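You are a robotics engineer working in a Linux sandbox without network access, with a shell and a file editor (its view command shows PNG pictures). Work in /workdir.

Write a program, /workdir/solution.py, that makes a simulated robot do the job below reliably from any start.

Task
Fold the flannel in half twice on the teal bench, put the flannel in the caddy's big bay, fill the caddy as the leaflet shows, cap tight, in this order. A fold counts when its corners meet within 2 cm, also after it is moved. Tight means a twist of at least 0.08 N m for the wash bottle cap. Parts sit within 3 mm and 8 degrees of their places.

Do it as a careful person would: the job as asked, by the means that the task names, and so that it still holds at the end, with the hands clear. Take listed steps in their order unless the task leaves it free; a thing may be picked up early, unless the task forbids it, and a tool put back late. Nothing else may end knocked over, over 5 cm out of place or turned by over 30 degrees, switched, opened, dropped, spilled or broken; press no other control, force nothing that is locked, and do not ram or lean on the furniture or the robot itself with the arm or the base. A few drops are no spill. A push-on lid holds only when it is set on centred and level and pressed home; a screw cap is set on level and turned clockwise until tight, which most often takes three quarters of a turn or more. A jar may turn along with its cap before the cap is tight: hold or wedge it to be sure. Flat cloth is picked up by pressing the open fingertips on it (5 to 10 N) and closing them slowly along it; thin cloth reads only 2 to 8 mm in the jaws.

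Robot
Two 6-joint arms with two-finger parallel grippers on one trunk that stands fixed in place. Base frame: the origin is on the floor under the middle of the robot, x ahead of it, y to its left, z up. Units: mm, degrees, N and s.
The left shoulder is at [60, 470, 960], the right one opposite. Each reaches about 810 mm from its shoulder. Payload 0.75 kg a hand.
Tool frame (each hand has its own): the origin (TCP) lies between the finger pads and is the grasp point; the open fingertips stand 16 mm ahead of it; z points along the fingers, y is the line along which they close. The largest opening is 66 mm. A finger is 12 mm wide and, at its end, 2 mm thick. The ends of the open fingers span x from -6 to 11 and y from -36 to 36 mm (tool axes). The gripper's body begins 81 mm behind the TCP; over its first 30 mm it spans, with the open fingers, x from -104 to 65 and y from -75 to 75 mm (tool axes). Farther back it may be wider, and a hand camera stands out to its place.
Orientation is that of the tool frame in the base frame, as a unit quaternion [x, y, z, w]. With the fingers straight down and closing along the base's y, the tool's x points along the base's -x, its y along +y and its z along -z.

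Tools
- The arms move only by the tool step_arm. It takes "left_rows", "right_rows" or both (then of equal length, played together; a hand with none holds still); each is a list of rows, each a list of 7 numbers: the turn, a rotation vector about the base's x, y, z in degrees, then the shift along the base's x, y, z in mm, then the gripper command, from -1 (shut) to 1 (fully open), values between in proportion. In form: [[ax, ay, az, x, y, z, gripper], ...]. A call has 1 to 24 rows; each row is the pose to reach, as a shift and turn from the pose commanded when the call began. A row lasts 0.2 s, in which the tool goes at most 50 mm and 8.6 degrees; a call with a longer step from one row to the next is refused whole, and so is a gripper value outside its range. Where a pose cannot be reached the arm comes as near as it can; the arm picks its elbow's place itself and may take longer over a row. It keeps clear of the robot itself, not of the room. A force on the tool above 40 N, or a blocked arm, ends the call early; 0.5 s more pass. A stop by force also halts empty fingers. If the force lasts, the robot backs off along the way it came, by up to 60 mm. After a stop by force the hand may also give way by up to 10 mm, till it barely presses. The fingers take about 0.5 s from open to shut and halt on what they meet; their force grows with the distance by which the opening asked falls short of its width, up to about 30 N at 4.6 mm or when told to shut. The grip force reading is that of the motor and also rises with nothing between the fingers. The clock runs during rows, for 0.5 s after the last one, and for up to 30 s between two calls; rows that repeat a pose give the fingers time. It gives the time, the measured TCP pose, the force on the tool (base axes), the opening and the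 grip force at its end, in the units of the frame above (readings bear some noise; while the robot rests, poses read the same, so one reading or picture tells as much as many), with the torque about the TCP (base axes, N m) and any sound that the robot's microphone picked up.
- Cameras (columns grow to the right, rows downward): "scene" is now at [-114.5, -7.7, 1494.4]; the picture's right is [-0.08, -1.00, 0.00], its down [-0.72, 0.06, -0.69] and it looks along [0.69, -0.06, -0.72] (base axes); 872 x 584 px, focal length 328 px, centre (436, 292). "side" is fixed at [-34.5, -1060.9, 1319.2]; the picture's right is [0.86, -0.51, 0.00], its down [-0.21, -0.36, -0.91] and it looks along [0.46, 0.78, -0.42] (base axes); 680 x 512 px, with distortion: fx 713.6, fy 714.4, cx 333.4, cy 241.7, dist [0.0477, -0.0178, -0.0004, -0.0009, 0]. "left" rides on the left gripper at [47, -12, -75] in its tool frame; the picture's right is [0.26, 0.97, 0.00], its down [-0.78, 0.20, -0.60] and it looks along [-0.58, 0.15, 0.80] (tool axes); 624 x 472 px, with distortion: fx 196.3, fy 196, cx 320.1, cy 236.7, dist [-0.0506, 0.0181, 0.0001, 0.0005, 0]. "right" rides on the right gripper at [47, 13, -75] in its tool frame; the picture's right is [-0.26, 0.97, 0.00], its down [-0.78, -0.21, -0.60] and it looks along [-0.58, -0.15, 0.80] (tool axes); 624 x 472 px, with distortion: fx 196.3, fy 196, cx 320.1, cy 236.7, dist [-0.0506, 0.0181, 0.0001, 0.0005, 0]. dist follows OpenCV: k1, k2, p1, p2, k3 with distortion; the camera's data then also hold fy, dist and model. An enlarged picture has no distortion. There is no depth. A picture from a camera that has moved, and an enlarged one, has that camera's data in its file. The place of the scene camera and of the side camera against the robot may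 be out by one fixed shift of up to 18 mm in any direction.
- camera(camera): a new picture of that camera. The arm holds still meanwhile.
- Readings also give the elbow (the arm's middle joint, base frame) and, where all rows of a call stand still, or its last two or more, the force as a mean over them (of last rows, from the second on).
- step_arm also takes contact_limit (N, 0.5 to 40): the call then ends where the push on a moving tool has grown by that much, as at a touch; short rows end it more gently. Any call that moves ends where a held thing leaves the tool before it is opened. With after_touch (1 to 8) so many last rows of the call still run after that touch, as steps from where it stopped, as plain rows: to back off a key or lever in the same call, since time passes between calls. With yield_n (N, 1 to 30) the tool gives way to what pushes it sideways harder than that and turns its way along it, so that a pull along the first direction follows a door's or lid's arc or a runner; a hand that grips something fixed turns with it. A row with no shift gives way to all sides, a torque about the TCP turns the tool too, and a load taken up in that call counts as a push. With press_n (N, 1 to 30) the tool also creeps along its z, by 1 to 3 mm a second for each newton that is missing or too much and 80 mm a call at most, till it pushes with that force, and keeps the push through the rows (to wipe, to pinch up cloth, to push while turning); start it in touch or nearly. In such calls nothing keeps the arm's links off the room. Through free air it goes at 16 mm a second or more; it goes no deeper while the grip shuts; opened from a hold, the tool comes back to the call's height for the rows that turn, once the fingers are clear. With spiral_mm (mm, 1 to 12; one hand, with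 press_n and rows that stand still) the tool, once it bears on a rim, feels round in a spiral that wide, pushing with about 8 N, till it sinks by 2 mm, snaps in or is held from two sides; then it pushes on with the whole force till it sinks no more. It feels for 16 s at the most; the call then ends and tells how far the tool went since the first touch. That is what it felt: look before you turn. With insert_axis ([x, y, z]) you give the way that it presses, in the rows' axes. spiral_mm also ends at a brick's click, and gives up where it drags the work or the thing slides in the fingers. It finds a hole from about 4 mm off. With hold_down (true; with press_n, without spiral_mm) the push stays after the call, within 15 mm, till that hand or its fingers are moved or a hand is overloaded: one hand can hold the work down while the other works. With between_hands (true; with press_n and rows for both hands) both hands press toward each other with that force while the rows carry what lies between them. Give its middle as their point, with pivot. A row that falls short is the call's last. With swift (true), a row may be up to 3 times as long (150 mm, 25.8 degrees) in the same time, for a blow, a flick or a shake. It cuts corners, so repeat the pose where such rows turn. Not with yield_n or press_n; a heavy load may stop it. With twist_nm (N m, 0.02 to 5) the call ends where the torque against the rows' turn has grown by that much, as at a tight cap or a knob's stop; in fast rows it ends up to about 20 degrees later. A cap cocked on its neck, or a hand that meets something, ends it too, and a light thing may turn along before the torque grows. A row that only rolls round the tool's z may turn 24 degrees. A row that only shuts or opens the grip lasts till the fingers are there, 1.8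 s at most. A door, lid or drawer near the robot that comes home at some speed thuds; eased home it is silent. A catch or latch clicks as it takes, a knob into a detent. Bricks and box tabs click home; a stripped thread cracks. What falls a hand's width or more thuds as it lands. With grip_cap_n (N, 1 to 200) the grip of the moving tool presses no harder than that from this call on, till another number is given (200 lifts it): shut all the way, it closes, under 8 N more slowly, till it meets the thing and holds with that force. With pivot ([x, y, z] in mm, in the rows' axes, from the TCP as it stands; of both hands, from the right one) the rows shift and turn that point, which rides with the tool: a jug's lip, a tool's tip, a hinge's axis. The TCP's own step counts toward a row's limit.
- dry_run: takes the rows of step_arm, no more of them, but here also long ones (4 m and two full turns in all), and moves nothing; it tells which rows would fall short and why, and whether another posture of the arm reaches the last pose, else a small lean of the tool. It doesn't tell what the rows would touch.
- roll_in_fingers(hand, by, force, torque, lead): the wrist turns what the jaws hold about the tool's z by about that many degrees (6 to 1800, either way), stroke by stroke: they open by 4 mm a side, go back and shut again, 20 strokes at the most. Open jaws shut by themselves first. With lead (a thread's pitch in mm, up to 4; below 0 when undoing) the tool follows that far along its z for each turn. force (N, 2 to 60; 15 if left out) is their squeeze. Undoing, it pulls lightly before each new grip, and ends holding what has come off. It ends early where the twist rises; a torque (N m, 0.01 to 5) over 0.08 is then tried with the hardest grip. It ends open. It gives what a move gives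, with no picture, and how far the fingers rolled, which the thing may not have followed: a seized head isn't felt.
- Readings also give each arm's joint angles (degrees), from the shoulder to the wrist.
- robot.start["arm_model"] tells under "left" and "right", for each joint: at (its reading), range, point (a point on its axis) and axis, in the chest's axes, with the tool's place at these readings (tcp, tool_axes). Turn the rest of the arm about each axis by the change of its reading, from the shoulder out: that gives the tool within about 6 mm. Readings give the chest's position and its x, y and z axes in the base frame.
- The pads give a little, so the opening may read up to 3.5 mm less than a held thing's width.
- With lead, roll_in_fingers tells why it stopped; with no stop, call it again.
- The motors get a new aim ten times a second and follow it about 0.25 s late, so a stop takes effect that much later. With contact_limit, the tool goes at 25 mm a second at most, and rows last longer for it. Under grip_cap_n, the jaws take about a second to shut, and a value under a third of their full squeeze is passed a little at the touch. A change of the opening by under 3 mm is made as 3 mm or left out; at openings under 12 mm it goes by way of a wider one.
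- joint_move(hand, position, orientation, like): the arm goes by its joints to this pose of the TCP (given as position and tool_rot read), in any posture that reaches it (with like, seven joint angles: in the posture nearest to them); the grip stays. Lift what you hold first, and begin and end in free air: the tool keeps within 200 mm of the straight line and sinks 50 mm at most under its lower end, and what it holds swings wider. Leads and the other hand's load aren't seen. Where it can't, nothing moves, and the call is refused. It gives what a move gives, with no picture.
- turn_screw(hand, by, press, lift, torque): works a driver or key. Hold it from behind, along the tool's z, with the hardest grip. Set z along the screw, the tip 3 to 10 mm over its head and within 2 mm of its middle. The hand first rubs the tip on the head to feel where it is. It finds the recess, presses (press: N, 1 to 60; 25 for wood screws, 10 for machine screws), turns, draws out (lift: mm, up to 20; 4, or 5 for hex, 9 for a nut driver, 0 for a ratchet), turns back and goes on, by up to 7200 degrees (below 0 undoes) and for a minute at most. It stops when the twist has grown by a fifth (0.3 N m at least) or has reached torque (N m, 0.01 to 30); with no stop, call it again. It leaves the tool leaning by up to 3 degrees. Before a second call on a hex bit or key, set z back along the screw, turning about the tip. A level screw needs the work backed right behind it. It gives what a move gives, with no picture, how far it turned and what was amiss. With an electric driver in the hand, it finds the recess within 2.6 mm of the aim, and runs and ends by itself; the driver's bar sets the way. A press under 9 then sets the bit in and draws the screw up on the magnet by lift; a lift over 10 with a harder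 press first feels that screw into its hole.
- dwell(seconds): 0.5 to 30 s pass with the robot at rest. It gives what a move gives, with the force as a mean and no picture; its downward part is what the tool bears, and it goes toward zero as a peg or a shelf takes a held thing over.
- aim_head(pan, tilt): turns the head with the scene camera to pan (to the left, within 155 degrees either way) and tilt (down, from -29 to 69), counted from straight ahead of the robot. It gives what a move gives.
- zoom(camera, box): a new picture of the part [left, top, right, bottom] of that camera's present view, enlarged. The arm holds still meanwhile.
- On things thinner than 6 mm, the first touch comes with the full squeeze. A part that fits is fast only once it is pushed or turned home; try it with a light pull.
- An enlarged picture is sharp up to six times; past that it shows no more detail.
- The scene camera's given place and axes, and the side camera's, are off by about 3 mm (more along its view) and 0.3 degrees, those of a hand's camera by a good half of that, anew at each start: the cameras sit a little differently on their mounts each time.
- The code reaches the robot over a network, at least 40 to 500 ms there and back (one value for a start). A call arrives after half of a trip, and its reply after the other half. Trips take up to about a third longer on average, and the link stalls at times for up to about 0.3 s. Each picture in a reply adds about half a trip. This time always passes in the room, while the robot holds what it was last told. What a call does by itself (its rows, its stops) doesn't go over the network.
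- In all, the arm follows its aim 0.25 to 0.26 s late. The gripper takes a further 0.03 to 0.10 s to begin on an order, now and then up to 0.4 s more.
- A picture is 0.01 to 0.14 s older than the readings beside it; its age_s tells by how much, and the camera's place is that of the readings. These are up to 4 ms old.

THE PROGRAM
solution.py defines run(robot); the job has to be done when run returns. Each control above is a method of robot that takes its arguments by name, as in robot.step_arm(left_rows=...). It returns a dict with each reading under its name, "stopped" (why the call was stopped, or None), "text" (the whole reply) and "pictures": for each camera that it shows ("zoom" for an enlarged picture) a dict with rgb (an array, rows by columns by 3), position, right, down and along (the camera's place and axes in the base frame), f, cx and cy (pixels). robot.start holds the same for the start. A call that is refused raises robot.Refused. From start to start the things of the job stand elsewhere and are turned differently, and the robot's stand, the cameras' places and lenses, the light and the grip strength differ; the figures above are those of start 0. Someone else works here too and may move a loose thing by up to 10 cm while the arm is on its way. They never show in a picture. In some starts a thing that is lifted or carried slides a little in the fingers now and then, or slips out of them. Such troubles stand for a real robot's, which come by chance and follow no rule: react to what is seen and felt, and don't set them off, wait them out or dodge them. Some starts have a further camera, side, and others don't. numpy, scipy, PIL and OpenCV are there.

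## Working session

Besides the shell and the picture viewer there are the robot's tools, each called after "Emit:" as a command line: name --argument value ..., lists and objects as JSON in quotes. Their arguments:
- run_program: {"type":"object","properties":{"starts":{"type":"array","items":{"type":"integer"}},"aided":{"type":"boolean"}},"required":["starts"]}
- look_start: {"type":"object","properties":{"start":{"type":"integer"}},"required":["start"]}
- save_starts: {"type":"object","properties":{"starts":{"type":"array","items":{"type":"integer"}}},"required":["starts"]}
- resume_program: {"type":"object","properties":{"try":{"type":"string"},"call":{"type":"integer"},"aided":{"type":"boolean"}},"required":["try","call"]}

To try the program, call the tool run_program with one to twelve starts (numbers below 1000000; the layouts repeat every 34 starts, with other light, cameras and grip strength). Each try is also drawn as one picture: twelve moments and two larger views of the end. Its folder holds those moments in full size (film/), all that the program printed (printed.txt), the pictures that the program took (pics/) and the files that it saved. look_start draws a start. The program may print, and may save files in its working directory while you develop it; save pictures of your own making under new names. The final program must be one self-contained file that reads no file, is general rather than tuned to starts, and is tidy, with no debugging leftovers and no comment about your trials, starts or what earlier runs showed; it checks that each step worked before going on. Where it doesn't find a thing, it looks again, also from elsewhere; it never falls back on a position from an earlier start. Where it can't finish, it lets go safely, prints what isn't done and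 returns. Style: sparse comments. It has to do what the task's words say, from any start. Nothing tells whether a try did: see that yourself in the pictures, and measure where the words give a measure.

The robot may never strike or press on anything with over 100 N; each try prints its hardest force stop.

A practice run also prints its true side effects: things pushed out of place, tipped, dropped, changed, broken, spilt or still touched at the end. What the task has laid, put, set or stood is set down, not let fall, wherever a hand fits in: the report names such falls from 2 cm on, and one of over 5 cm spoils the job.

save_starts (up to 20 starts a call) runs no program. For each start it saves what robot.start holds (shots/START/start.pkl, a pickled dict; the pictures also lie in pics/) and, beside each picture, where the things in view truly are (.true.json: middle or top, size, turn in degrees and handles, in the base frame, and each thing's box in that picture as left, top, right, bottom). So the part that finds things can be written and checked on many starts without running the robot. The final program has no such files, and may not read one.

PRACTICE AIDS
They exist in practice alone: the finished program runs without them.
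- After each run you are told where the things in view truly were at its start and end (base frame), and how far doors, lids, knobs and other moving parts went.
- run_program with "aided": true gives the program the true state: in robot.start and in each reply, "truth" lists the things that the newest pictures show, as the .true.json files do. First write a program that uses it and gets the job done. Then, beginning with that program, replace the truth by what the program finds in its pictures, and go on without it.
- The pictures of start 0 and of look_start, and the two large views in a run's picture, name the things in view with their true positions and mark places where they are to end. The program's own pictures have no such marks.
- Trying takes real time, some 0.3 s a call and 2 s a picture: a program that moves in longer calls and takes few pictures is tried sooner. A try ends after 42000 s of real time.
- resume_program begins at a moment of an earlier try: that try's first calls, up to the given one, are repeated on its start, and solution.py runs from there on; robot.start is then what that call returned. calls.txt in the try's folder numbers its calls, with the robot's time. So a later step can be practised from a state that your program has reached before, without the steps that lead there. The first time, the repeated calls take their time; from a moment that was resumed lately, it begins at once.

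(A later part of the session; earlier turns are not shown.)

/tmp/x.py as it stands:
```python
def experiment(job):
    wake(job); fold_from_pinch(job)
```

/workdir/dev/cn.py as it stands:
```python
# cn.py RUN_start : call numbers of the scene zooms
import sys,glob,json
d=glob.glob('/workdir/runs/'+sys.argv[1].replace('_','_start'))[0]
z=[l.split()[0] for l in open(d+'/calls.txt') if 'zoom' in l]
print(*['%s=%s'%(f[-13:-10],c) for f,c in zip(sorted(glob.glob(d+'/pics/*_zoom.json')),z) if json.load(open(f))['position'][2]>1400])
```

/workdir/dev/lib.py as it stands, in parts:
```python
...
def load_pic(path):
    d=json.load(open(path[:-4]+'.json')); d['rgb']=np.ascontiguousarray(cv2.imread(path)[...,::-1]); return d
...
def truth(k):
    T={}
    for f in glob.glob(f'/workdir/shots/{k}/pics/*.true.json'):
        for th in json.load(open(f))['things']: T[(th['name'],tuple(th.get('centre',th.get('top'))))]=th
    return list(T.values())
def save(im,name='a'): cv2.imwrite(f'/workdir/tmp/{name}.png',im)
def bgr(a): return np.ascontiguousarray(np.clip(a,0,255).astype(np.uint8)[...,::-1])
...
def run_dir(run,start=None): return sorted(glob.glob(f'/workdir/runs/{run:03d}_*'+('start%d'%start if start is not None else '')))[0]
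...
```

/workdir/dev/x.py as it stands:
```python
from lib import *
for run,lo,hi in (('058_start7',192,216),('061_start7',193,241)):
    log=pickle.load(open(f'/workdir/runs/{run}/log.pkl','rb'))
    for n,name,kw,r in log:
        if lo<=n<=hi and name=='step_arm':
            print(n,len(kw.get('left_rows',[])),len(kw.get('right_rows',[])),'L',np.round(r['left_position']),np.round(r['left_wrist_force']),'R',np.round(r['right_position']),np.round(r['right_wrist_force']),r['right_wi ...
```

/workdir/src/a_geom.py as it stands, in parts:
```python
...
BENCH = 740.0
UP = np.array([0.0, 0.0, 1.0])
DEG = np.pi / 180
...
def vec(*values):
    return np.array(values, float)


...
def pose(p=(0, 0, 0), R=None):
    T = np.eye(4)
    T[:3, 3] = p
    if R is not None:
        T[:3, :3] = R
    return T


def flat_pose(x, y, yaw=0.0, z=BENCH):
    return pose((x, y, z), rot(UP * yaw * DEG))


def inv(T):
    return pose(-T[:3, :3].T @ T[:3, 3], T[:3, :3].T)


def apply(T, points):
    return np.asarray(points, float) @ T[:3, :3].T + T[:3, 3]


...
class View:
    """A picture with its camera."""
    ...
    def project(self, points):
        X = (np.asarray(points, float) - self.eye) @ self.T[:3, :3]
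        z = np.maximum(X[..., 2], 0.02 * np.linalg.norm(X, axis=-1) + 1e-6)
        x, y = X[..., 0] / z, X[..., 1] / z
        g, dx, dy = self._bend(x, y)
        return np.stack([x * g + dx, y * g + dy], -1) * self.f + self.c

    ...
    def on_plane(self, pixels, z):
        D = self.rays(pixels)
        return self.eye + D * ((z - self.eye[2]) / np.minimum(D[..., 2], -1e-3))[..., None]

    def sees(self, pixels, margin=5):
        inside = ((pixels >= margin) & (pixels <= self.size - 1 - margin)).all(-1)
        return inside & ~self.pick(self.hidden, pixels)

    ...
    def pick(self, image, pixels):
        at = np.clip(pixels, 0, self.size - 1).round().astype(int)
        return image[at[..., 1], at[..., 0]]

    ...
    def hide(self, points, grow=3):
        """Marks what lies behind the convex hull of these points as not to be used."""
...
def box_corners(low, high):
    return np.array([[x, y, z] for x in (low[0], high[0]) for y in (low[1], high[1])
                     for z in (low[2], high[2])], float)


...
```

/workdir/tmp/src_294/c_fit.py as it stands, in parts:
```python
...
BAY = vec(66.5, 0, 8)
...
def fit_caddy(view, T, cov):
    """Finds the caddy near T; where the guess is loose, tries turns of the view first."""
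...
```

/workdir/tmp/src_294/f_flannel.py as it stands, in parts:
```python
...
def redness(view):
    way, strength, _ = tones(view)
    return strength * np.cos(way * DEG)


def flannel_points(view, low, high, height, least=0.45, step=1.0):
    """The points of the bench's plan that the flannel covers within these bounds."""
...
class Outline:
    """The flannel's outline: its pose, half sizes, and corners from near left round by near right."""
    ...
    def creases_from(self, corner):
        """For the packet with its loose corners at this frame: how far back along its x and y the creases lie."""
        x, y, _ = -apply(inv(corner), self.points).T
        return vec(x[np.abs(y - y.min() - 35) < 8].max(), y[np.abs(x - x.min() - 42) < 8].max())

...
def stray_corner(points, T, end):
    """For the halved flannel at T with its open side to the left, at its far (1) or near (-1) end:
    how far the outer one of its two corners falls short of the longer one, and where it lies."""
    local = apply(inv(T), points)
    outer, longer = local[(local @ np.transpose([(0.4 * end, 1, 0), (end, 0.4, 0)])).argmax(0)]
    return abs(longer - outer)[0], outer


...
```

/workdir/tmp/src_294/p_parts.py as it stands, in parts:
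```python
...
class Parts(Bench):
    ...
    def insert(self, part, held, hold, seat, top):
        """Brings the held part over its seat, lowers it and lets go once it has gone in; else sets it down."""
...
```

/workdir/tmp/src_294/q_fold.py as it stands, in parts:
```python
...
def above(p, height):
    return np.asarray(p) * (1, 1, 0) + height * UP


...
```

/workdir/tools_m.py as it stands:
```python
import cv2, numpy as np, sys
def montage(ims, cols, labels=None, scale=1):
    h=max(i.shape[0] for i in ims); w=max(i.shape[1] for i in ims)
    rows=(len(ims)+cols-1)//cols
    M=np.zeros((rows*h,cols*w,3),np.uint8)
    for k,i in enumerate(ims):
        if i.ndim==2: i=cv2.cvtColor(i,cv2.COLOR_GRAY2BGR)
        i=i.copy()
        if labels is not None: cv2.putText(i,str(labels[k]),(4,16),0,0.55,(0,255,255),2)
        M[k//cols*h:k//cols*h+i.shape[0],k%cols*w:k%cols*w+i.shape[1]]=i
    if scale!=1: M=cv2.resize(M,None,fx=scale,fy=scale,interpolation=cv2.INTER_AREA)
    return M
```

```bash
cd /workdir && grep -H " pleat" runs/*/printed.txt | tail -80 | cut -c1-140; cat dev/vy.sh; cat exp/z_base.py; ls runs/294_start1126 runs/294_start1126/pics | head -30; tail -30 runs/294_start1126/calls.txt | cut -c1-150
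```

```text
#!/bin/bash
cd /workdir
cat > /tmp/x.py <<G
def experiment(job):
    $2
G
cat exp/z_base.py /tmp/x.py > exp/z1.py; ./build.py exp/z1.py runs/$1
def revive(job):
    for arm in job.hands:
        arm.take(job.robot.start); arm.grip = arm.grip_for(arm.width if arm.width > 12 else 0); arm.rest(); arm.sync()
def peek(job, what):
    c = apply(job.bay, (92, 97, 0))
    v = job.scene(widened(c[None] + vec(-60, -50, 0), 100))
    keep_view(v, what=what)
    f = true_thing(job.robot, 'flannel'); b = true_thing(job.robot, "caddy's big bay")
    if b: job.tb = np.array(b[0]['top']) + (92, 97, 0)
    if f:
        P = np.array(f[0]['own_corners']) - job.tb
        note('PEEK', what, np.round(P[[0, 3, 2, 1]]).astype(int).tolist(), 'top', f[0]['top_z'] - 748, 'max %.0f' % np.linalg.norm(P[:, None] - P[None], axis=2).max())
def logged_drag(job):
    def drag(poses, spot, width):
        arm = job.right
        first, *way = (level_pose(arm, above(apply(T, spot), BAY[2] + 3), heading(T[:3, 1]) - 12) for T in poses)
        job.set_on(arm, first, width); peek(job, 'on')
        for k, T in enumerate(way):
            arm.go(T, speed=40); peek(job, 's%d' % k)
        arm.go(shifted(arm.aim, 50 * UP), speed=60)
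    Folding.drag = lambda self, *a: drag(*a)
def corners(job, what, view=None):
    f = true_thing(job.robot, 'flannel')
    if f:
        P = np.array(f[0]['own_corners'])
        note('CORN', what, np.round(P[[0, 3, 2, 1]] - (0, 0, BENCH)).astype(int).tolist(), 'top', f[0]['top_z'] - BENCH, 'max %.0f' % np.linalg.norm(P[:, None] - P[None], axis=2).max())

def snap(job, what, hands=True):
    c = np.mean([apply(a.T, (4, 0, TIP)) for a in job.hands], 0); c[2] = (c[2] + BENCH) / 2
    keep_view(job.scene(widened(c[None], 125)), what=what); corners(job, what)
    note('   w', [a.width for a in job.hands], [(apply(a.T, (4, 0, TIP)) - BENCH * UP).round().tolist() for a in job.hands])
    if hands:
        for a in job.hands: keep_view(a.look(), what=what + a.side)
def fold_from_pinch(job, layers=2):
    self = job
    points = {a: apply(a.T, (4, 0, TIP)) for a in job.hands}
    yaw = np.mean([wrap(facing_of(a.T) + 90 * np.sign(a.shoulder[1])) for a in job.hands]); note('yaw', yaw)
    snap(job, 'pinched')
    apart = norm((points[self.left] - points[self.right])[:2])
    x, y = self.place[0], self.place[1] + 32
    x = min(x + 80, self.right.shoulder[0] + np.sqrt(700 ** 2 - (y - self.right.shoulder[1]) ** 2))
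    def at(back, height):
        return {self.left: vec(x - back, y + apart, height), self.right: vec(x - back, y, height)}
    self.move([{arm: above(p, height) for arm, p in points.items()} for height in (60,)], 80, yaw); snap(job, 'h60')
    self.move([{arm: above(p, height) for arm, p in points.items()} for height in (160,)], 80, yaw); snap(job, 'h160')
    self.move([at(168, 155)], 80); snap(job, 'back')
    self.move([at(153, 138), at(103, 108)], 80); snap(job, 'half')
    self.move([at(55, 64), at(14, 18), at(0, 3 + 3 * layers)], 80)
    set_widths(self.hands, 28, 2)
    self.move([at(-6, 35), at(0, 70)], 60, width=28); snap(job, 'laid')
def wake(job):
    for arm in job.hands:
        arm.take(job.robot.start); arm.grip = arm.grip_for(arm.width if arm.width > 12 else 0); arm.rest(); arm.adrift = False
def state(job, what):
    f = true_thing(job.robot, 'flannel')
    P = np.array(f[0]['own_corners'])[[0, 3, 2, 1]]
    note('ST', what, 'w', [a.width for a in job.hands], 'h', [round(float(tip_height(a)), 1) for a in job.hands], 'out %d in %d' % (303 - norm(P[0] - P[3]), 303 - norm(P[1] - P[2])),
         'AD', (P[0] - P[1]).round().astype(int), 'BC', (P[3] - P[2]).round().astype(int), 'AB', (P[0] - P[3]).round().astype(int), 'max %.0f' % np.linalg.norm(P[:, None] - P[None], axis=2).max())
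def widths(job, *ws, arms=None, **opt):
    arms = arms or job.hands
    ws = list(ws)
    for _ in range(3):
        with suppress(Stopped):
            play({a: ([a.command] * len(ws), a.grip_for(np.array(ws, float))) for a in arms}, **opt); break
        ws = [w for w in ws if w < max(a.width for a in arms) - 1] or ws[-1:]
    state(job, 'to%g' % ws[-1])
def lay(job, layers=2, pics=False, pull=0):
    self = job
    points = {a: apply(a.T, (4, 0, TIP)) for a in job.hands}
    yaw = np.mean([wrap(facing_of(a.T) + 90 * np.sign(a.shoulder[1])) for a in job.hands])
    apart = norm((points[self.left] - points[self.right])[:2]) + pull
    x, y = self.place[0], self.place[1] + 32
    x = min(x + 80, self.right.shoulder[0] + np.sqrt(700 ** 2 - (y - self.right.shoulder[1]) ** 2))
    def at(back, height):
        return {self.left: vec(x - back, y + apart, height), self.right: vec(x - back, y, height)}
    if pics: snap(job, 'pinched')
    self.move([{arm: above(p, height) for arm, p in points.items()} for height in (60, 160)], 80, yaw)
    self.move([at(168, 155)], 80); state(job, 'hung')
    if pics: snap(job, 'hung')
    self.move([at(153, 138), at(103, 108), at(55, 64), at(14, 18), at(0, 3 + 3 * layers)], 80)
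    set_widths(self.hands, 28, 2)
    self.move([at(-6, 35), at(0, 70)], 60, width=28); snap(job, 'laid', False); state(job, 'laid')
def close_up(job, what):
    a = job.left; c = apply(a.T, (4, 0, TIP))
    keep_view(a.look(widened(c[None] + vec(0, 10, 5), 32)), what=what + ' L')
    keep_view(job.right.look(widened(c[None] + vec(0, 0, 5), 32)), what=what + ' R>L')
    c = apply(job.right.T, (4, 0, TIP))
    keep_view(job.right.look(widened(c[None] + vec(0, -10, 5), 32)), what=what + ' R')
def tips_to(job, h, arms=None, tries=3):
    arms = arms or job.hands
    for k in range(tries):
        todo = [a for a in arms if abs(tip_height(a) - h) > 1.0]
        if not todo: break
        for a in todo: a.push = 0.0
        with suppress(Stopped):
            go({a: [shifted(a.T, UP * (h - tip_height(a)))] for a in todo}, speed=30, trim=k > 0)
    state(job, 'up')
def repinch(job, W=30, to=21, force=18, both=False, pics=True):
    arms = list(job.hands) if both else [job.left]
    if pics: close_up(job, 'first')
    state(job, 'first')
    widths(job, W / 2, W, W, arms=arms)
    if pics: close_up(job, 'open')
    job.press(arms, 0, force); state(job, 'pressed')
    job.gather(arms, force, to); state(job, 'second')
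    if pics: close_up(job, 'second')
def spread_out(job, W=26, force=8, times=1, up=8):
    arms = list(job.hands)
    state(job, 'first')
    for k in range(times):
        widths(job, (W + job.left.width) / 2, W, W)
        job.press(arms, up * k, force); state(job, 'pressed')
        widths(job, *np.linspace(W, 66, 7)[1:])
        go({a: [shifted(a.T, UP * (12 if k < times - 1 else 35))] for a in arms}, speed=50); state(job, 'up')
    snap(job, 'spread')
def again(job):
    job.let_be(); outline = job.flannel(); job.fold(outline, 2); snap(job, 'laid', False); state(job, 'laid')
def peeking(job):
    packet = Folding.packet
    def look(self):
        o = packet(self); peek(job, 'look')
        corner = job.bay @ pose((92, 97, 0))
        with suppress(ValueError): note('creases', o.creases_from(corner))
        return o
    Folding.packet = look
def stroke(job, aside, way=((3, 45), (3, 34), (4, 16), (13, 11), (22, 7)), press=True):
    self = job; corner = job.bay @ pose((92, 97, 0))
    arm = self.left if corner[1, 3] > -10 else self.right
    points = [above(apply(corner, (-aside, -y, 0)), BAY[2] + z) for y, z in way]
    first, second, *way = (level_pose(arm, p, arm.bearing(p), 10) for p in points)
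    self.travel(first, arm=arm, width=0)
    arm.go(second, speed=40, trim=True); peek(job, 'over')
    for T in way:
        arm.go(T, speed=40, trim=True); note('tip', apply(inv(corner) @ arm.T, (4, 0, TIP)) - (0, 0, BAY[2])); peek(job, 'way')
    if press: self.press([arm], 5, 2, 1); peek(job, 'pressed')
    arm.go(shifted(arm.aim, 50 * UP), speed=60); peek(job, 'up')
    keep_view(arm.look(widened(corner[None, :3, 3] + vec(-10, -10, 20), 35)), what='hand')
def repair(job, on=True):
    wake(job)
    P = [apply(a.T, (4, 0, TIP)) for a in job.hands]
    T = flat_pose(*np.mean(P, 0)[:2], heading(P[0] - P[1]) - 90)
    outline = Outline(apply(T, lattice((-151, -77, 0), (151, 77, 0), 2)))
    note('pleated', job.pleated(outline)); state(job, 'first')
    flannel = Folding.flannel
    def look(self):
        o = flannel(self); state(job, 'look'); return o
    Folding.flannel = look
    job.smooth_out()
    if on: job.fold(job.flannel(), 2); snap(job, 'laid', False); state(job, 'laid')
def traced_drag(job, force=6):
    def drag(poses, spot, width):
        arm = job.right; corner = job.bay @ pose((92, 97, 0))
        first, *way = (level_pose(arm, above(apply(T, spot), BAY[2] + 3), heading(T[:3, 1]) - 12) for T in poses)
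        def tell(T, what):
            note('tip', apply(inv(corner) @ arm.T, (4, 0, TIP)) - (0, 0, BAY[2]), 'want', apply(inv(corner) @ T, (4, 0, TIP))[:2], 'F', arm.value('wrist_force'), 'push', arm.push); peek(job, what)
        job.set_on(arm, first, width, force); tell(first, 'on')
        for k, T in enumerate(way):
            arm.go(T, speed=40); tell(T, 's%d' % k)
        arm.go(shifted(arm.aim, 50 * UP), speed=60); peek(job, 'up')
    Folding.drag = lambda self, *a: drag(*a[:3])
def forced(job, f):
    set_on = Folding.set_on
    Folding.set_on = lambda self, arm, T, width, force=6: set_on(self, arm, T, width, f)
def knock(job, row=42):
    job.into_corner(job.o, job.bay @ pose((92, 97, 0)), row); job.let_be(); job.o = job.packet()
def quiet_drag(job, force=6, speed=40):
    def drag(poses, spot, width):
        arm = job.right; corner = job.bay @ pose((92, 97, 0))
        first, *way = (level_pose(arm, above(apply(T, spot), BAY[2] + 3), heading(T[:3, 1]) - 12) for T in poses)
        def tell(what):
            f = true_thing(job.robot, 'flannel'); tip = apply(inv(corner) @ arm.T, (4, 0, TIP)) - (0, 0, BAY[2])
            note(what, 'tip', tip.round(1), 'tilt %.1f' % (66 * arm.T[2, 1]), 'mid-tip', (np.array(f[0]['centre']) - job.tb - tip)[:2].round(), np.round((np.array(f[0]['own_corners']) - job.tb)[[0, 3, 2, 1], :2]).astype(int).tolist())
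        job.set_on(arm, first, width, force); tell('on')
        for k, T in enumerate(way):
            arm.go(T, speed=speed); tell('s%d' % k)
        arm.go(shifted(arm.aim, 50 * UP), speed=60); tell('up')
    Folding.drag = lambda self, *a: drag(*a[:3])
def seen_haul(job):
    def haul(self, arm, aside):
        def shot(what):
            c = arm.aim[:3, 3] * (1, 1, 0) + vec(0, 50, BENCH + 30)
            keep_view(self.scene(widened(c[None], 130)), what=what); corners(job, what); note('w', arm.side, arm.width)
        shot('scooped'); keep_view(arm.look(), what='hand')
        for x, y, height, facing in ((-45, 150, 88, 15), (-15, 125, 90, 5), (8, 95, 90, -5), (8, 50, 75, 0), (3, 0, 60, 0), (-4, -46, 25, 0), (-4, -60, 12, 0)):
            p = above(apply(self.bay, (x + aside, y, 0)), height)
            arm.go(level_pose(arm, p, facing, 15, arm.bearing(p)), speed=60); shot('y%d' % y)
        arm.set_width(28, 2)
        arm.go(shifted(arm.aim, 60 * UP), speed=60); shot('done')
    Folding.haul = haul
def seen_scoop(job, arm, aside, pics=True):
    o = job.packet(); crease = o.folded_corner(0)
    def at(inward, height, width):
        p = above(apply(crease, (68 + aside, inward, 0)), height)
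        return level_pose(arm, p, o.yaw, 6, o.yaw + 5, 30, width)
    c = apply(crease, (77, 10, 8))
    def shot(what):
        if pics: keep_view(job.scene(widened(c[None] + vec(0, -40, 30), 110)), what=what); keep_view(arm.look(widened(c[None], 45)), what=what)
        note(what, arm.width, apply(inv(crease) @ arm.T, (4, -arm.width / 2, TIP)), gap(arm.T, arm.aim) / vec(1, 1, 1, DEG, DEG, DEG), np.degrees(arm.q).round(), arm.value('wrist_force'))
    note('limits', np.degrees(arm.limits).round().tolist())
    job.set_on(arm, at(-14, 0, OPEN), OPEN); shot("on")
    arm.go(at(4, 0, OPEN), speed=30); shot("in"); arm.push = 0.0
    stops = (4, 0, OPEN), (20, 8, 36), (24, 10, 0)
    for leg in zip(stops, stops[1:]):
        way = np.linspace(*leg, 7)[1:]
        arm.follow([at(*stop) for stop in way], width=way[:, 2]); shot("leg")
    arm.go(at(50, 50, 0), speed=50); shot("up")
runs/294_start1126:
calls.txt
film
film.png
pics
printed.txt
solution.py

runs/294_start1126/pics:
000_left.json
000_left.png
000_right.json
000_right.png
000_scene.json
000_scene.png
000_side.json
000_side.png
007_scene.json
007_scene.png
008_zoom.json
008_zoom.png
011_left.json
011_left.png
013_left.json
013_left.png
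016_left.json
016_left.png
018_left.json
018_left.png
021_left.json
395 807.4 s step_arm
396 813.5 s step_arm
397 814.6 s step_arm
398 814.9 s zoom
399 821.0 s step_arm
400 824.1 s step_arm
401 825.3 s step_arm
402 826.9 s step_arm
403 835.0 s step_arm
404 840.3 s step_arm
405 841.5 s step_arm
406 841.7 s zoom
407 847.8 s step_arm
408 850.9 s step_arm
409 852.1 s step_arm
410 853.3 s step_arm
411 857.4 s step_arm
412 858.5 s step_arm
413 859.5 s joint_move
414 859.8 s zoom
415 863.5 s step_arm
416 865.5 s step_arm
417 866.8 s step_arm
418 869.1 s step_arm
419 870.2 s step_arm
420 871.2 s joint_move
421 871.4 s zoom
422 873.5 s step_arm
423 875.0 s step_arm
424 878.2 s step_arm
```

```bash
cd /workdir/dev && cat km.py zc.py; cat ../runs/294_start1126/printed.txt | cut -c1-600 | head; ls ../runs | tail -5; ls ../runs | wc -l; for s in 1126 1128 1132; do python3 cn.py 294_$s; done; ls *.py | tr '\n' ' '; nproc
```

```text
# km.py cols w RUN[:sel,sel] ... : kept views of several runs
from lib import *
cols,w=int(sys.argv[1]),int(sys.argv[2]); ims=[];names=[]
for a in sys.argv[3:]:
    r,*sel=a.split(':'); sel=sel[0].split(',') if sel else None
    r,*s=r.split('_'); d=run_dir(int(r),int(s[0])) if s else run_dir(int(r))
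    for v,k in kept_views(int(r),int(d.split('start')[-1]),None):
        if sel and k.get('what') not in sel and str(int(k['file'][-7:-4])) not in sel: continue
        ims.append(cv2.resize(bgr(v.rgb),(w,int(w*.7)),interpolation=cv2.INTER_AREA)); names.append(r+' '+k['file'][-7:-4]+' '+str(k.get('what')))
save(montage(ims,cols,names,1.0)); print(len(ims))
# zc.py cols w RUN_start:lo-hi ... : scene zooms cropped to the flannel
from lib import *
cols,w=map(int,sys.argv[1:3]); ims=[];names=[]
for a in sys.argv[3:]:
    rs,rg=a.split(':'); r,s=map(int,rs.split('_')); lo,hi=map(int,rg.split('-')); d=run_dir(r,s); last=-9
    for f in sorted(glob.glob(d+'/pics/???_zoom.png')):
        n=int(os.path.basename(f)[:3]); j=json.load(open(f[:-4]+'.json'))
        if lo<=n<=hi and j['position'][2]>1400 and n>last+1:
            last=n; v=View(load_pic(f)); m=ndimage.binary_opening(redness(v)>.65,iterations=3); L,c=ndimage.label(closed(m,15))
            if not c: continue
            yy,xx=np.nonzero(L==np.bincount(L.ravel())[1:].argmax()+1); u=vec((xx.min()+xx.max())/2,(yy.min()+yy.max())/2); K=w/(1.25*max(np.ptp(xx),np.ptp(yy)))
            ims.append(cv2.warpAffine(bgr(v.rgb),np.array([[K,0,w/2-u[0]*K],[0,K,w/2-u[1]*K]]),(w,w),flags=cv2.INTER_CUBIC)); names.append('%d/%d'%(s,n))
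save(montage(ims,cols,names,1.0))
294_start1129
294_start1130
294_start1131
294_start1132
294_start1133
504
008=7 040=32 060=46 088=67 105=80 121=94 136=106 137=107 157=124 178=142 179=143 198=160 217=177 233=192 248=206 260=217 276=232 288=243 289=244
008=7 039=32 051=41 069=55 095=76 113=90 128=104 141=114 142=115 161=132 184=152 185=153 206=172 225=189 240=203 258=219 269=230 284=244 296=255 297=256 420=374
008=7 040=32 057=45 083=66 102=81 124=100 141=115 142=116 157=130 171=142 172=143 192=161 216=182 217=183 236=200 256=219 273=234 288=248 289=249
ba.py bays.py bore.py cad.py calls.py capv.py cc.py cn.py corners.py cw.py dips.py dry.py dry2.py ed.py em.py em2.py ends.py f1.py f2s.py f2t.py fin.py fits.py fl0.py fl1.py fl2.py fl3.py fs.py geo0.py hang.py harness.py hem.py hem2.py hh.py hl.py hs.py hz.py kb.py kc.py kc2.py kin0.py km.py kv.py kv2.py kv3.py lay.py leaf.py lib.py mid.py nose.py nv.py ov.py p0.py p1.py p2.py p3.py p4.py p5.py p6.py p7.py p8.py p9.py pin.py pinpath.py pk.py pm.py q2.py q3.py q4.py q5.py red.py red2.py red3.py red4.py rest.py rg.py rv.py st.py stag.py stiff.py stk.py sum.py t1.py t2.py t3.py t4.py t5.py t53.py t6.py t_hide.py tc.py tc2.py tips.py top.py vt.py vt2.py vt3.py x.py zc.py zn.py zp.py zq.py zs.py 2
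```

```bash
cd /workdir/dev && python3 zc.py 5 380 294_1126:233-288 294_1128:240-296 294_1132:216-288 && cat > /tmp/pl.py <<'E'
import sys; sys.path.insert(0,'/workdir/dev')
from lib import *
for n in (102,124,141,142,157):
    v=View(load_pic(run_dir(294,1132)+'/pics/%03d_zoom.png'%n))
    P=flannel_points(v,vec(195,-60,BENCH),vec(700,580,BENCH),5); o=Outline(P)
    print(n,2*o.half[:2].round(),round(o.yaw),[np.round(stray_corner(o.points,o.T,e)[0],1) for e in (1,-1)])
E
python3 /tmp/pl.py; cat fin.py | head -30
```

```text
102 [308. 156.] 5 [np.float64(0.9), np.float64(3.4)]
124 [272. 156.] 6 [np.float64(0.9), np.float64(3.4)]
141 [396. 244.] 11 [np.float64(16.5), np.float64(2.4)]
142 [396. 244.] 11 [np.float64(16.5), np.float64(2.4)]
157 [260. 212.] 10 [np.float64(0.8), np.float64(1.2)]
# fin.py RUN.. : in-bay looks: near edge / nose as seen, true gaps of the corners from the bay's corner
from lib import *
import re,ast
for a in sys.argv[1:]:
  for d in sorted(glob.glob('/workdir/runs/%s'%(a.replace('_','_start') if '_' in a else a+'_*'))):
    t=open(d+'/notes.txt').read(); r,s=re.findall(r'(\d+)_start(\d+)',d)[0]
    for n,name in re.findall(r'\[(\d+) \d+s\] CHECKPOINT (inside\+*|stowed)\n',t)[:5]:
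        st=pickle.load(open(d+'/ck_%s.pkl'%name,'rb')); C=st['job']['caddy']; bay=C@pose(above(BAY,0)); corner=bay@pose((92,97,0))
        P=np.array(ast.literal_eval(re.search(r'\[%s \d+s\] +TRUE packet (\[\[.*\]\])'%n,t)[1]),float)
        for v,k in kept_views(int(r),int(s),[int(n)]):
            v.hidden[:]=False
            pts=flannel_points(v,bay[:3,3]+vec(-300,-115,0),bay[:3,3]+vec(135,450,0),12,.65); x,y,_=apply(inv(corner),pts).T
            print(r,s,name,'near %.0f nose %.0f far %.0f left %.0f'%(x[abs(y+35)<8].min(initial=0),y[abs(x+35)<8].min(initial=0),x[abs(y+15)<8].max(initial=-99),y[abs(x+25)<12].max(initial=-99)),(apply(inv(corner),P+UP*BENCH)[[0,3,2,1]]-(0,0,9)).round().astype(int).tolist())
```

View /workdir/tmp/a.png

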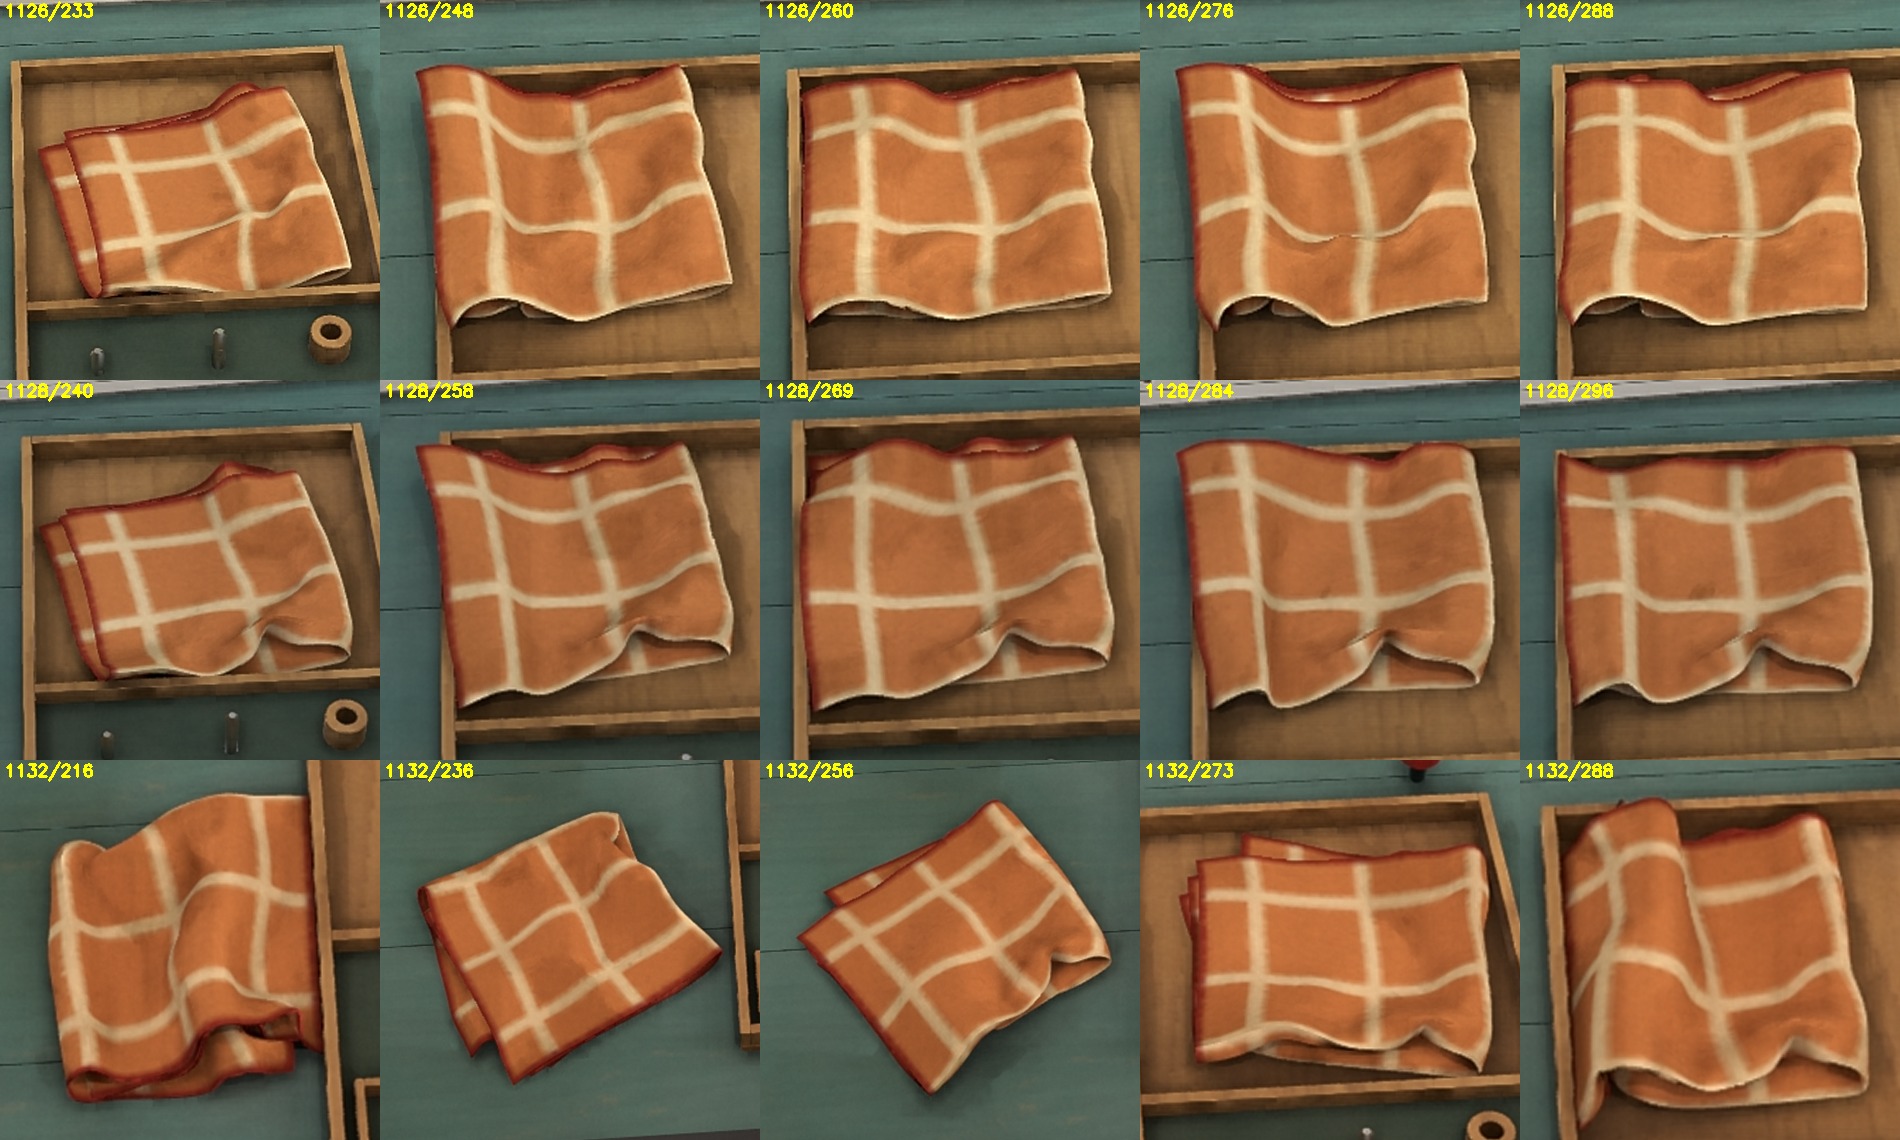

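```bash
cd /workdir/dev && cat tc.py tc2.py stk.py lib.py; grep -n "def follow_caddy" -A28 ../src/m_bench.py; grep -n "def find_caddy" -B1 -A25 ../src/*.py | cut -d- -f2- | head -60
```

```text
# tc.py RUN.. : the bay's corner in the last packet view of final runs
from lib import *
ims=[];names=[]
for r in sys.argv[1:]:
  for d in sorted(glob.glob('/workdir/runs/%s*'%r)):
    s=int(d.split('start')[-1]); c={t['name']:t for t in truth(s%34)}['record care caddy']['centre']; C=flat_pose(c[0],c[1])
    fs=[f for f in sorted(glob.glob(d+'/pics/*_zoom.png')) if json.load(open(f[:-4]+'.json'))['position'][2]>1400]
    vs=[View(load_pic(f)) for f in fs[-4:]]
    vs=[v for v in vs if v.sees(v.project(apply(C,(160,200,20))[None]),0).all() and v.sees(v.project(apply(C,(160,-100,20))[None]),0).all()]
    if not vs: continue
    v=vs[-1]; w=copy.copy(v); w.hide(apply(C,box_corners((0,-40,10),(165,103,35))))
    fit=fit_caddy(w,C,np.diag(vec(12,12,11,.35*DEG,.35*DEG,2*DEG)**2)); v.T=C@inv(fit.T)@v.T
    bay=C@pose(above(BAY,0)); low,high=bay[:3,3]+vec(-300,-115,0),bay[:3,3]+vec(135,450,0)
    local=apply(inv(bay),flannel_points(v,low,high,12,0.65))
    u=v.project(apply(bay,(82,87,15))); K=5; W=250
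    M=np.array([[K,0,W/2-u[0]*K],[0,K,W/2-u[1]*K]])
    ims.append(cv2.warpAffine(bgr(v.rgb),M,(W,W),flags=cv2.INTER_CUBIC)); names.append('%d %.0f'%(s,(local@vec(1,1,0)).max()))
save(montage(ims,6,names,1.0))
# raised-corner measures on all in-bay views
from lib import *
import re
def measure(v,C):
    bay=C@pose(above(BAY,0)); c=apply(bay,(92,97,0))
    P=apply(inv(bay),flannel_points(v,c+vec(-70,-70,0),c+vec(45,25,0),27,0.65,0.5))-(92,97,0)
    if len(P)<3000: return None
    return [float((P@vec(1,k,0)).max()) for k in (1,2,4)]
def crop(v,C):
    bay=C@pose(above(BAY,0)); u=v.project(apply(bay,(82,87,15))); K=4; W=200
    return cv2.warpAffine(bgr(v.rgb),np.array([[K,0,W/2-u[0]*K],[0,K,W/2-u[1]*K]]),(W,W),flags=cv2.INTER_CUBIC)
rows=[]
for r in sys.argv[1:]:
  for d in sorted(glob.glob('/workdir/runs/%s*'%r)):
    s=int(d.split('start')[-1]); c={t['name']:t for t in truth(s%34)}['record care caddy']['centre']; C=flat_pose(c[0],c[1])
    for f in sorted(glob.glob(d+'/pics/*_zoom.png')):
        if json.load(open(f[:-4]+'.json'))['position'][2]<1400: continue
        v=View(load_pic(f))
        if not(v.sees(v.project(apply(C,(160,400,20))[None]),0).all() and v.sees(v.project(apply(C,(160,-100,20))[None]),0).all()): continue
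        red=v.pick(redness(v),v.project(apply(C,np.array([(125,75,20),(135,70,20),(120,60,20),(140,55,20),(90,50,20)]))))
        if (red>.6).sum()<3: continue
        w=copy.copy(v); w.hidden=v.hidden.copy(); w.hide(apply(C,box_corners((0,-40,10),(165,103,35))))
        fit=fit_caddy(w,C,np.diag(vec(12,12,11,.35*DEG,.35*DEG,2*DEG)**2)); v.T=C@inv(fit.T)@v.T
        m=measure(v,C)
        if m and m[0]>-12: rows.append((m,'%s_%d/%s'%(r,s,os.path.basename(f)[:3]),crop(v,C)))
rows.sort(key=lambda r:-r[0][1])
pickle.dump(rows,open('/workdir/tmp/tc2.pkl','wb'))
rows=rows[:45]
save(montage([r[2] for r in rows],9,['%s %.0f %.0f %.0f'%(r[1][4:8],*r[0]) for r in rows],.9))
print([r[1] for r in rows])
import glob,re,sys,json
import numpy as np
for f in sorted(glob.glob('/workdir/runs/*/notes.txt')):
    r=int(f.split('/')[-2][:3])
    if r<int(sys.argv[1]): continue
    L=open(f).read().split('\n'); out=[]; seen=False; last=None
    for l in L:
        m=re.search(r'TRUE (\w+) (\[\[.*\]\]) top (\S+) .*max (\d+)',l)
        if m:
            P=np.array(json.loads(m[2]))[[0,3,2,1]]
            if m[1]=='hauled': seen=True; out=[]; continue
            if seen and m[1] in('packet','dragged'):
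                Q=P-np.r_[P[:,:2].max(0),8]
                out.append('%s%s%s'%(m[1][0],m[4],(' '+str(Q.tolist()).replace(' ','')) if (not out or int(m[4])>16) and m[1]=='packet' else ''))
        elif 'stroked' in l and seen: out.append('S')
        elif 'top corner' in l and seen and len(out)>1: out.append('(%.0f)'%float(l.split()[-2]))
    if len(out)>1: print(f.split('/')[-2].replace('start',''),' '.join(out))
import sys,glob,os,json,pickle,time
sys.path.insert(0,'/workdir')
from tools_m import montage
for _f in sorted(glob.glob('/workdir/src/[a-y]_*.py')): exec(compile(open(_f).read(),_f,'exec'))
np.set_printoptions(linewidth=200,suppress=True,precision=2)
def load_pic(path):
    d=json.load(open(path[:-4]+'.json')); d['rgb']=np.ascontiguousarray(cv2.imread(path)[...,::-1]); return d
def shot(k): return pickle.load(open(f'/workdir/shots/{k}/start.pkl','rb'))
def truth(k):
    T={}
    for f in glob.glob(f'/workdir/shots/{k}/pics/*.true.json'):
        for th in json.load(open(f))['things']: T[(th['name'],tuple(th.get('centre',th.get('top'))))]=th
    return list(T.values())
def save(im,name='a'): cv2.imwrite(f'/workdir/tmp/{name}.png',im)
def bgr(a): return np.ascontiguousarray(np.clip(a,0,255).astype(np.uint8)[...,::-1])
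def dots(view,px,K=2,box=None,im=None,col=(255,255,255)):
    box=np.array(box if box is not None else [0,0,*view.size]).astype(int)
    if im is None: im=cv2.resize(bgr(view.rgb[box[1]:box[3],box[0]:box[2]]),None,fx=K,fy=K,interpolation=cv2.INTER_CUBIC)
    for u in px: cv2.circle(im,tuple(int(a) for a in (u-box[:2]+.5)*K),1,col,-1)
    return im
def note(*a): print(*a)
def load_log(run):
    d=glob.glob(f'/workdir/runs/{run:03d}_*')[0]
    return d,pickle.load(open(d+'/log.pkl','rb'))
def keep_view(*a,**k): pass
def checkpoint(*a): pass
def cloth_note(*a,**k): pass
class Fake:
    pass
def run_dir(run,start=None): return sorted(glob.glob(f'/workdir/runs/{run:03d}_*'+('start%d'%start if start is not None else '')))[0]
def kept_views(run,start=None,calls=None):
    """[(view, extras)] for keep_view() calls of a run"""
    d=run_dir(run,start); pics={}
    for f in glob.glob(d+'/pics/*.png'):
        j=json.load(open(f[:-4]+'.json')); pics[f]=j
    out=[]
    for f in sorted(glob.glob(d+'/view_*.pkl')):
        if calls is not None and int(f[-7:-4]) not in calls: continue
        k=pickle.load(open(f,'rb')); v=View.__new__(View); v.__dict__.update(k.pop('view')[1])
        if 'jpg' in v.__dict__:
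            import zlib
            v.rgb=cv2.imdecode(v.__dict__.pop('jpg'),1); v.hidden=np.unpackbits(np.frombuffer(zlib.decompress(v.hidden),np.uint8))[:v.rgb[...,0].size].reshape(v.rgb.shape[:2])>0
        if 'rgb' not in v.__dict__:
            g=min(pics,key=lambda g:norm(np.array(pics[g]['position'])-v.told[:3,3])+abs(pics[g]['f']-v.f[0])+abs(pics[g]['cx']-.5-v.c[0]))
            v.rgb=np.ascontiguousarray(cv2.imread(g)[...,::-1])
        if 'hidden' not in v.__dict__: v.hidden=np.zeros(v.rgb.shape[:2],bool)
        k['file']=f; out.append((v,k))
    return out

def tilt_of(T):
    return float(np.degrees(np.arccos(np.clip(T[2, 2], -1, 1))))


63:    def follow_caddy(self, view):
64-        """Brings the caddy's place up to date from a scene view, or else looks for it anew."""
65-        fit = fit_caddy(view, self.caddy, np.diag(vec(4, 4, 1, 0.2 * DEG, 0.2 * DEG, 1.5 * DEG) ** 2))
66-        note('follow', fit.share, fit.count, gap(fit.T, self.caddy) / vec(1, 1, 1, DEG, DEG, DEG))  #dev
67-        if fit.share < 0.55:
68-            return self.find_caddy()
69-        self.caddy = flat_pose(*fit.T[:2, 3], heading(fit.T[:3, 0]))
70-
71-    def sight(self, arm, view):
72-        """Corrects an arm's model, and the view, by the caddy in its picture."""
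73-        M = lever(self.caddy[:3, 3] - view.eye)
74-        fit = fit_caddy(view, self.caddy, M @ arm.camera_cov() @ M.T)
75-        camera = self.caddy @ inv(fit.T) @ view.T
76-        note('sight', arm.side, fit.share, fit.count, gap(camera, view.T) / vec(1, 1, 1, DEG, DEG, DEG))  #dev
77-        if fit.share < 0.55 or fit.count < 120:
78-            return False
79-        M = lever(view.eye - self.caddy[:3, 3])
80-        arm.learn(camera, M @ np.linalg.inv(fit.info + 1e-6 * np.eye(6)) @ M.T)
81-        view.T = camera
82-        return True
83-
84-    def calibrate(self, arm):
85-        middle = apply(self.caddy, (-30, 0, 0))
86-        way, far = arm.bearing(middle), norm((middle - arm.shoulder)[:2])
87-        good = 0
88-        for swing, back, height, turn, lean in ((0, 140, 190, 0, 0), (16, 170, 140, 25, 0), (-16, 60, 140, -25, 20),
89-                                                (0, 230, 130, 0, 25), (8, 40, 150, 45, -8), (-8, 120, 220, -10, 0)):
90-            p = arm.shoulder + toward(way + swing) * min(far - back, 540 + 2 * lean)
91-            p[2] = BENCH + height
39-
../src/m_bench.py:40:    def find_caddy(self):
41-        """Finds the caddy with the scene camera; the first sight of it fixes that camera's place."""
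42-        self.park_both()
43-        for pan, tilt in ((-4, 49), (-4, 58), (-25, 49), (20, 49), (-4, 40)):
44-            first = self.caddy is None
45-            doubt = vec(12, 12, 11, 0.35 * DEG, 0.35 * DEG, 2 * DEG) if first else vec(8, 8, 1, 0.2 * DEG, 0.2 * DEG, 2 * DEG)
46-            self.robot.aim_head(pan=pan, tilt=tilt)
47-            score, rough = spot_caddy(self.scene())
48-            if score < 0.25:
49-                continue
50-            fit = fit_caddy(self.scene(apply(rough, OUTLINE * 1.12)), rough, np.diag(doubt ** 2))
51-            note('survey', score, fit.share, fit.count, fit.T[:3, 3], rotvec_of(fit.T[:3, :3]) / DEG)  #dev
52-            if fit.share > (0.55 if first else 0.4):
53-                self.caddy = flat_pose(*fit.T[:2, 3], heading(fit.T[:3, 0]))
54-                if first:
55-                    self.scene_fix, self.area = self.caddy @ inv(fit.T), self.caddy[:3, 3].copy()
56-                    self.wide.T = self.scene_fix @ self.wide.told
57-                if self.leaflet is None:
58-                    self.leaflet = spot_leaflet(self.wide, self.caddy)
59-                if self.leaflet is not None:
60-                    return
61-        raise Trouble("the caddy and its leaflet were not found")
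62-
63-    def follow_caddy(self, view):
64-        """Brings the caddy's place up to date from a scene view, or else looks for it anew."""
65-        fit = fit_caddy(view, self.caddy, np.diag(vec(4, 4, 1, 0.2 * DEG, 0.2 * DEG, 1.5 * DEG) ** 2))
```

```bash
cd /workdir/dev && cat > tc3.py <<'E'
# all in-bay looks of final runs: measures and crops
from lib import *
from multiprocessing import Pool
def one(d):
    s=int(d.split('start')[-1]); c={t['name']:t for t in truth(s%34)}['record care caddy']['centre']; C=flat_pose(c[0],c[1]); rows=[]
    bay=C@pose(above(BAY,0)); corner=bay@pose((92,97,0))
    for f in sorted(glob.glob(d+'/pics/*_zoom.png'))[::-1]:
        if json.load(open(f[:-4]+'.json'))['position'][2]<1400: continue
        v=View(load_pic(f))
        if not(v.sees(v.project(apply(C,(160,400,20))[None]),0).all() and v.sees(v.project(apply(C,(160,-100,20))[None]),0).all()): continue
        red=v.pick(redness(v),v.project(apply(C,np.array([(65,15,20),(75,0,20),(60,-10,20),(80,25,20),(90,-20,20)]))))
        if (red>.6).sum()<3:
            if rows: break
            continue
        w=copy.copy(v); w.hidden=v.hidden.copy(); w.hide(apply(C,box_corners((-20,-70,10),(165,103,35))))
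        fit=fit_caddy(w,C,np.diag(vec(12,12,11,.35*DEG,.35*DEG,2*DEG)**2)); v.T=C@inv(fit.T)@v.T
        P=flannel_points(v,bay[:3,3]+vec(-130,-115,0),bay[:3,3]+vec(135,150,0),12,.65); o=Outline(P)
        high=v.on_plane(v.project(P+12*UP),BENCH+BAY[2]+19)
        u=v.project(apply(bay,(10,15,15))); K=300/np.ptp(v.project(apply(bay,np.array([(0,-100,10),(0,135,10)])))[:,0]); W=300
        im=cv2.warpAffine(bgr(v.rgb),np.array([[K,0,W/2-u[0]*K],[0,K,W*.4-u[1]*K]]),(W,int(W*.8)),flags=cv2.INTER_CUBIC)
        rows.append(dict(s=s,n=int(os.path.basename(f)[:3]),raised=(apply(inv(corner),high)@vec(1,2,0)).max(),cr=o.creases_from(corner),im=im,P=apply(inv(corner),P)[:,:2].astype(np.float32),v=v))
    return rows[::-1]
if __name__=='__main__':
    ds=[d for r in sys.argv[1:] for d in sorted(glob.glob('/workdir/runs/%s*'%r))]
    with Pool(2) as p: R=p.map(one,ds)
    pickle.dump(R,open('/workdir/tmp/tc3.pkl','wb'))
    for rows in R:
        if rows: print(rows[0]['s'],' | '.join('%d: %.0f (%.0f %.0f)'%(r['n'],r['raised'],*r['cr']) for r in rows))
    save(montage([r[-1]['im'] for r in R if r],7,[str(r[-1]['s']) for r in R if r],.9))
E
time OMP_NUM_THREADS=1 python3 tc3.py 276 286 288 294; python3 stk.py 247 | cut -c1-330 | tail -40
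```

```text
1090 362: -87 (153 170)
1091 306: -97 (174 160) | 319: -22 (145 136) | 331: -14 (137 131)
1092 236: -97 (176 167) | 246: -4 (145 118)
1093 252: -106 (153 183) | 263: -8 (148 130)
1094 247: -107 (176 178) | 257: 37 (137 123)
1095 241: -98 (165 175)
1096 265: -74 (170 166)
1097 237: -14 (143 129)
1098 236: -51 (159 160) | 247: -12 (137 120)
1099 250: -109 (173 171)
1100 258: -110 (162 180) | 269: -6 (140 131) | 280: -9 (140 126)
1101 247: -103 (167 173)
1103 255: -109 (164 183) | 271: -6 (140 134)
1104 217: -105 (150 196) | 234: -5 (141 113)
1105 239: -76 (162 166)
1106 215: -113 (152 196) | 230: -5 (141 122)
1108 237: -94 (177 166) | 252: -2 (142 120)
1109 287: -93 (155 167) | 302: -15 (133 126)
1110 378: -94 (167 185) | 394: -1 (149 125)
1111 258: 2 (139 127)
1112 243: -85 (166 161)
1113 235: -110 (152 190) | 251: -14 (145 126)
1114 274: -129 (157 192) | 290: -9 (143 130)
1115 237: -96 (160 173)
1116 243: -102 (162 177) | 259: -19 (137 128)
1117 270: -28 (169 163) | 286: -8 (145 125)
1118 236: -93 (156 177) | 251: -2 (141 120)
1119 247: -105 (161 182) | 265: -21 (142 128)
1120 229: -109 (164 179) | 247: -4 (140 123)
1121 250: -112 (141 187) | 265: -8 (142 127)
1122 245: -91 (169 170) | 261: -17 (142 128)
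1123 274: -139 (149 189)
1125 232: -45 (161 171)
1126 288: -15 (142 133)
1127 233: -54 (158 163) | 250: 9 (132 126) | 262: -16 (139 129)
1128 296: 3 (140 131)
1129 235: -79 (169 165) | 251: -4 (138 121)
1130 230: -97 (153 185) | 246: -14 (136 127)
1131 236: -115 (163 180) | 251: -5 (141 128)
1132 273: -113 (157 194)
1133 240: -96 (176 166) | 255: -7 (141 121)
251_1084 p49 [[0,-33,29],[-22,0,1],[-25,-2,3],[-27,-3,5]] d27 p28 [[0,-2,33],[-6,-3,6],[-9,-1,8],[-10,0,11]] (210) S p36 [[0,-9,32],[-17,-3,1],[-19,-1,3],[-22,0,6]] (207) S p38 [[0,-14,31],[-17,-7,1],[-20,-2,1],[-22,0,4]] (201)
271_1042 p151 [[-11,0,-7],[0,-1,-7],[-126,-83,6],[-113,-90,15]] d142 p142 [[-11,0,21],[0,-2,17],[-115,-84,7],[-106,-95,20]] (170) d137 p137 [[-11,0,39],[0,0,33],[-117,-68,9],[-111,-79,22]] (170) d139 p139 [[-11,-2,41],[0,0,32],[-121,-64,7],[-114,-74,19]] (168) d140 p141 [[-11,-3,41],[0,0,33],[-123,-63,7],[-116,-73,19]] (169) d14
275_1083 p39 [[-10,-20,1],[-25,-13,1],[-15,0,23],[0,-30,3]] d40 p40 [[-11,-26,1],[-26,-19,2],[-18,0,1],[0,-36,1]] (-68) d32 p33 [[-9,-14,1],[-22,-14,1],[-17,-13,1],[0,0,22]] (34) S p27 [[-6,-1,1],[-20,-2,2],[-15,-1,4],[0,0,20]] (-1) S p24 [[-4,-1,1],[-18,-2,3],[-14,-2,4],[0,0,19]] (-2) d26 p26 [[-8,0,1],[-23,-1,3],[-18,-1,4],[0,
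real	0m19.826s
user	0m29.165s
sys	0m4.149s
```

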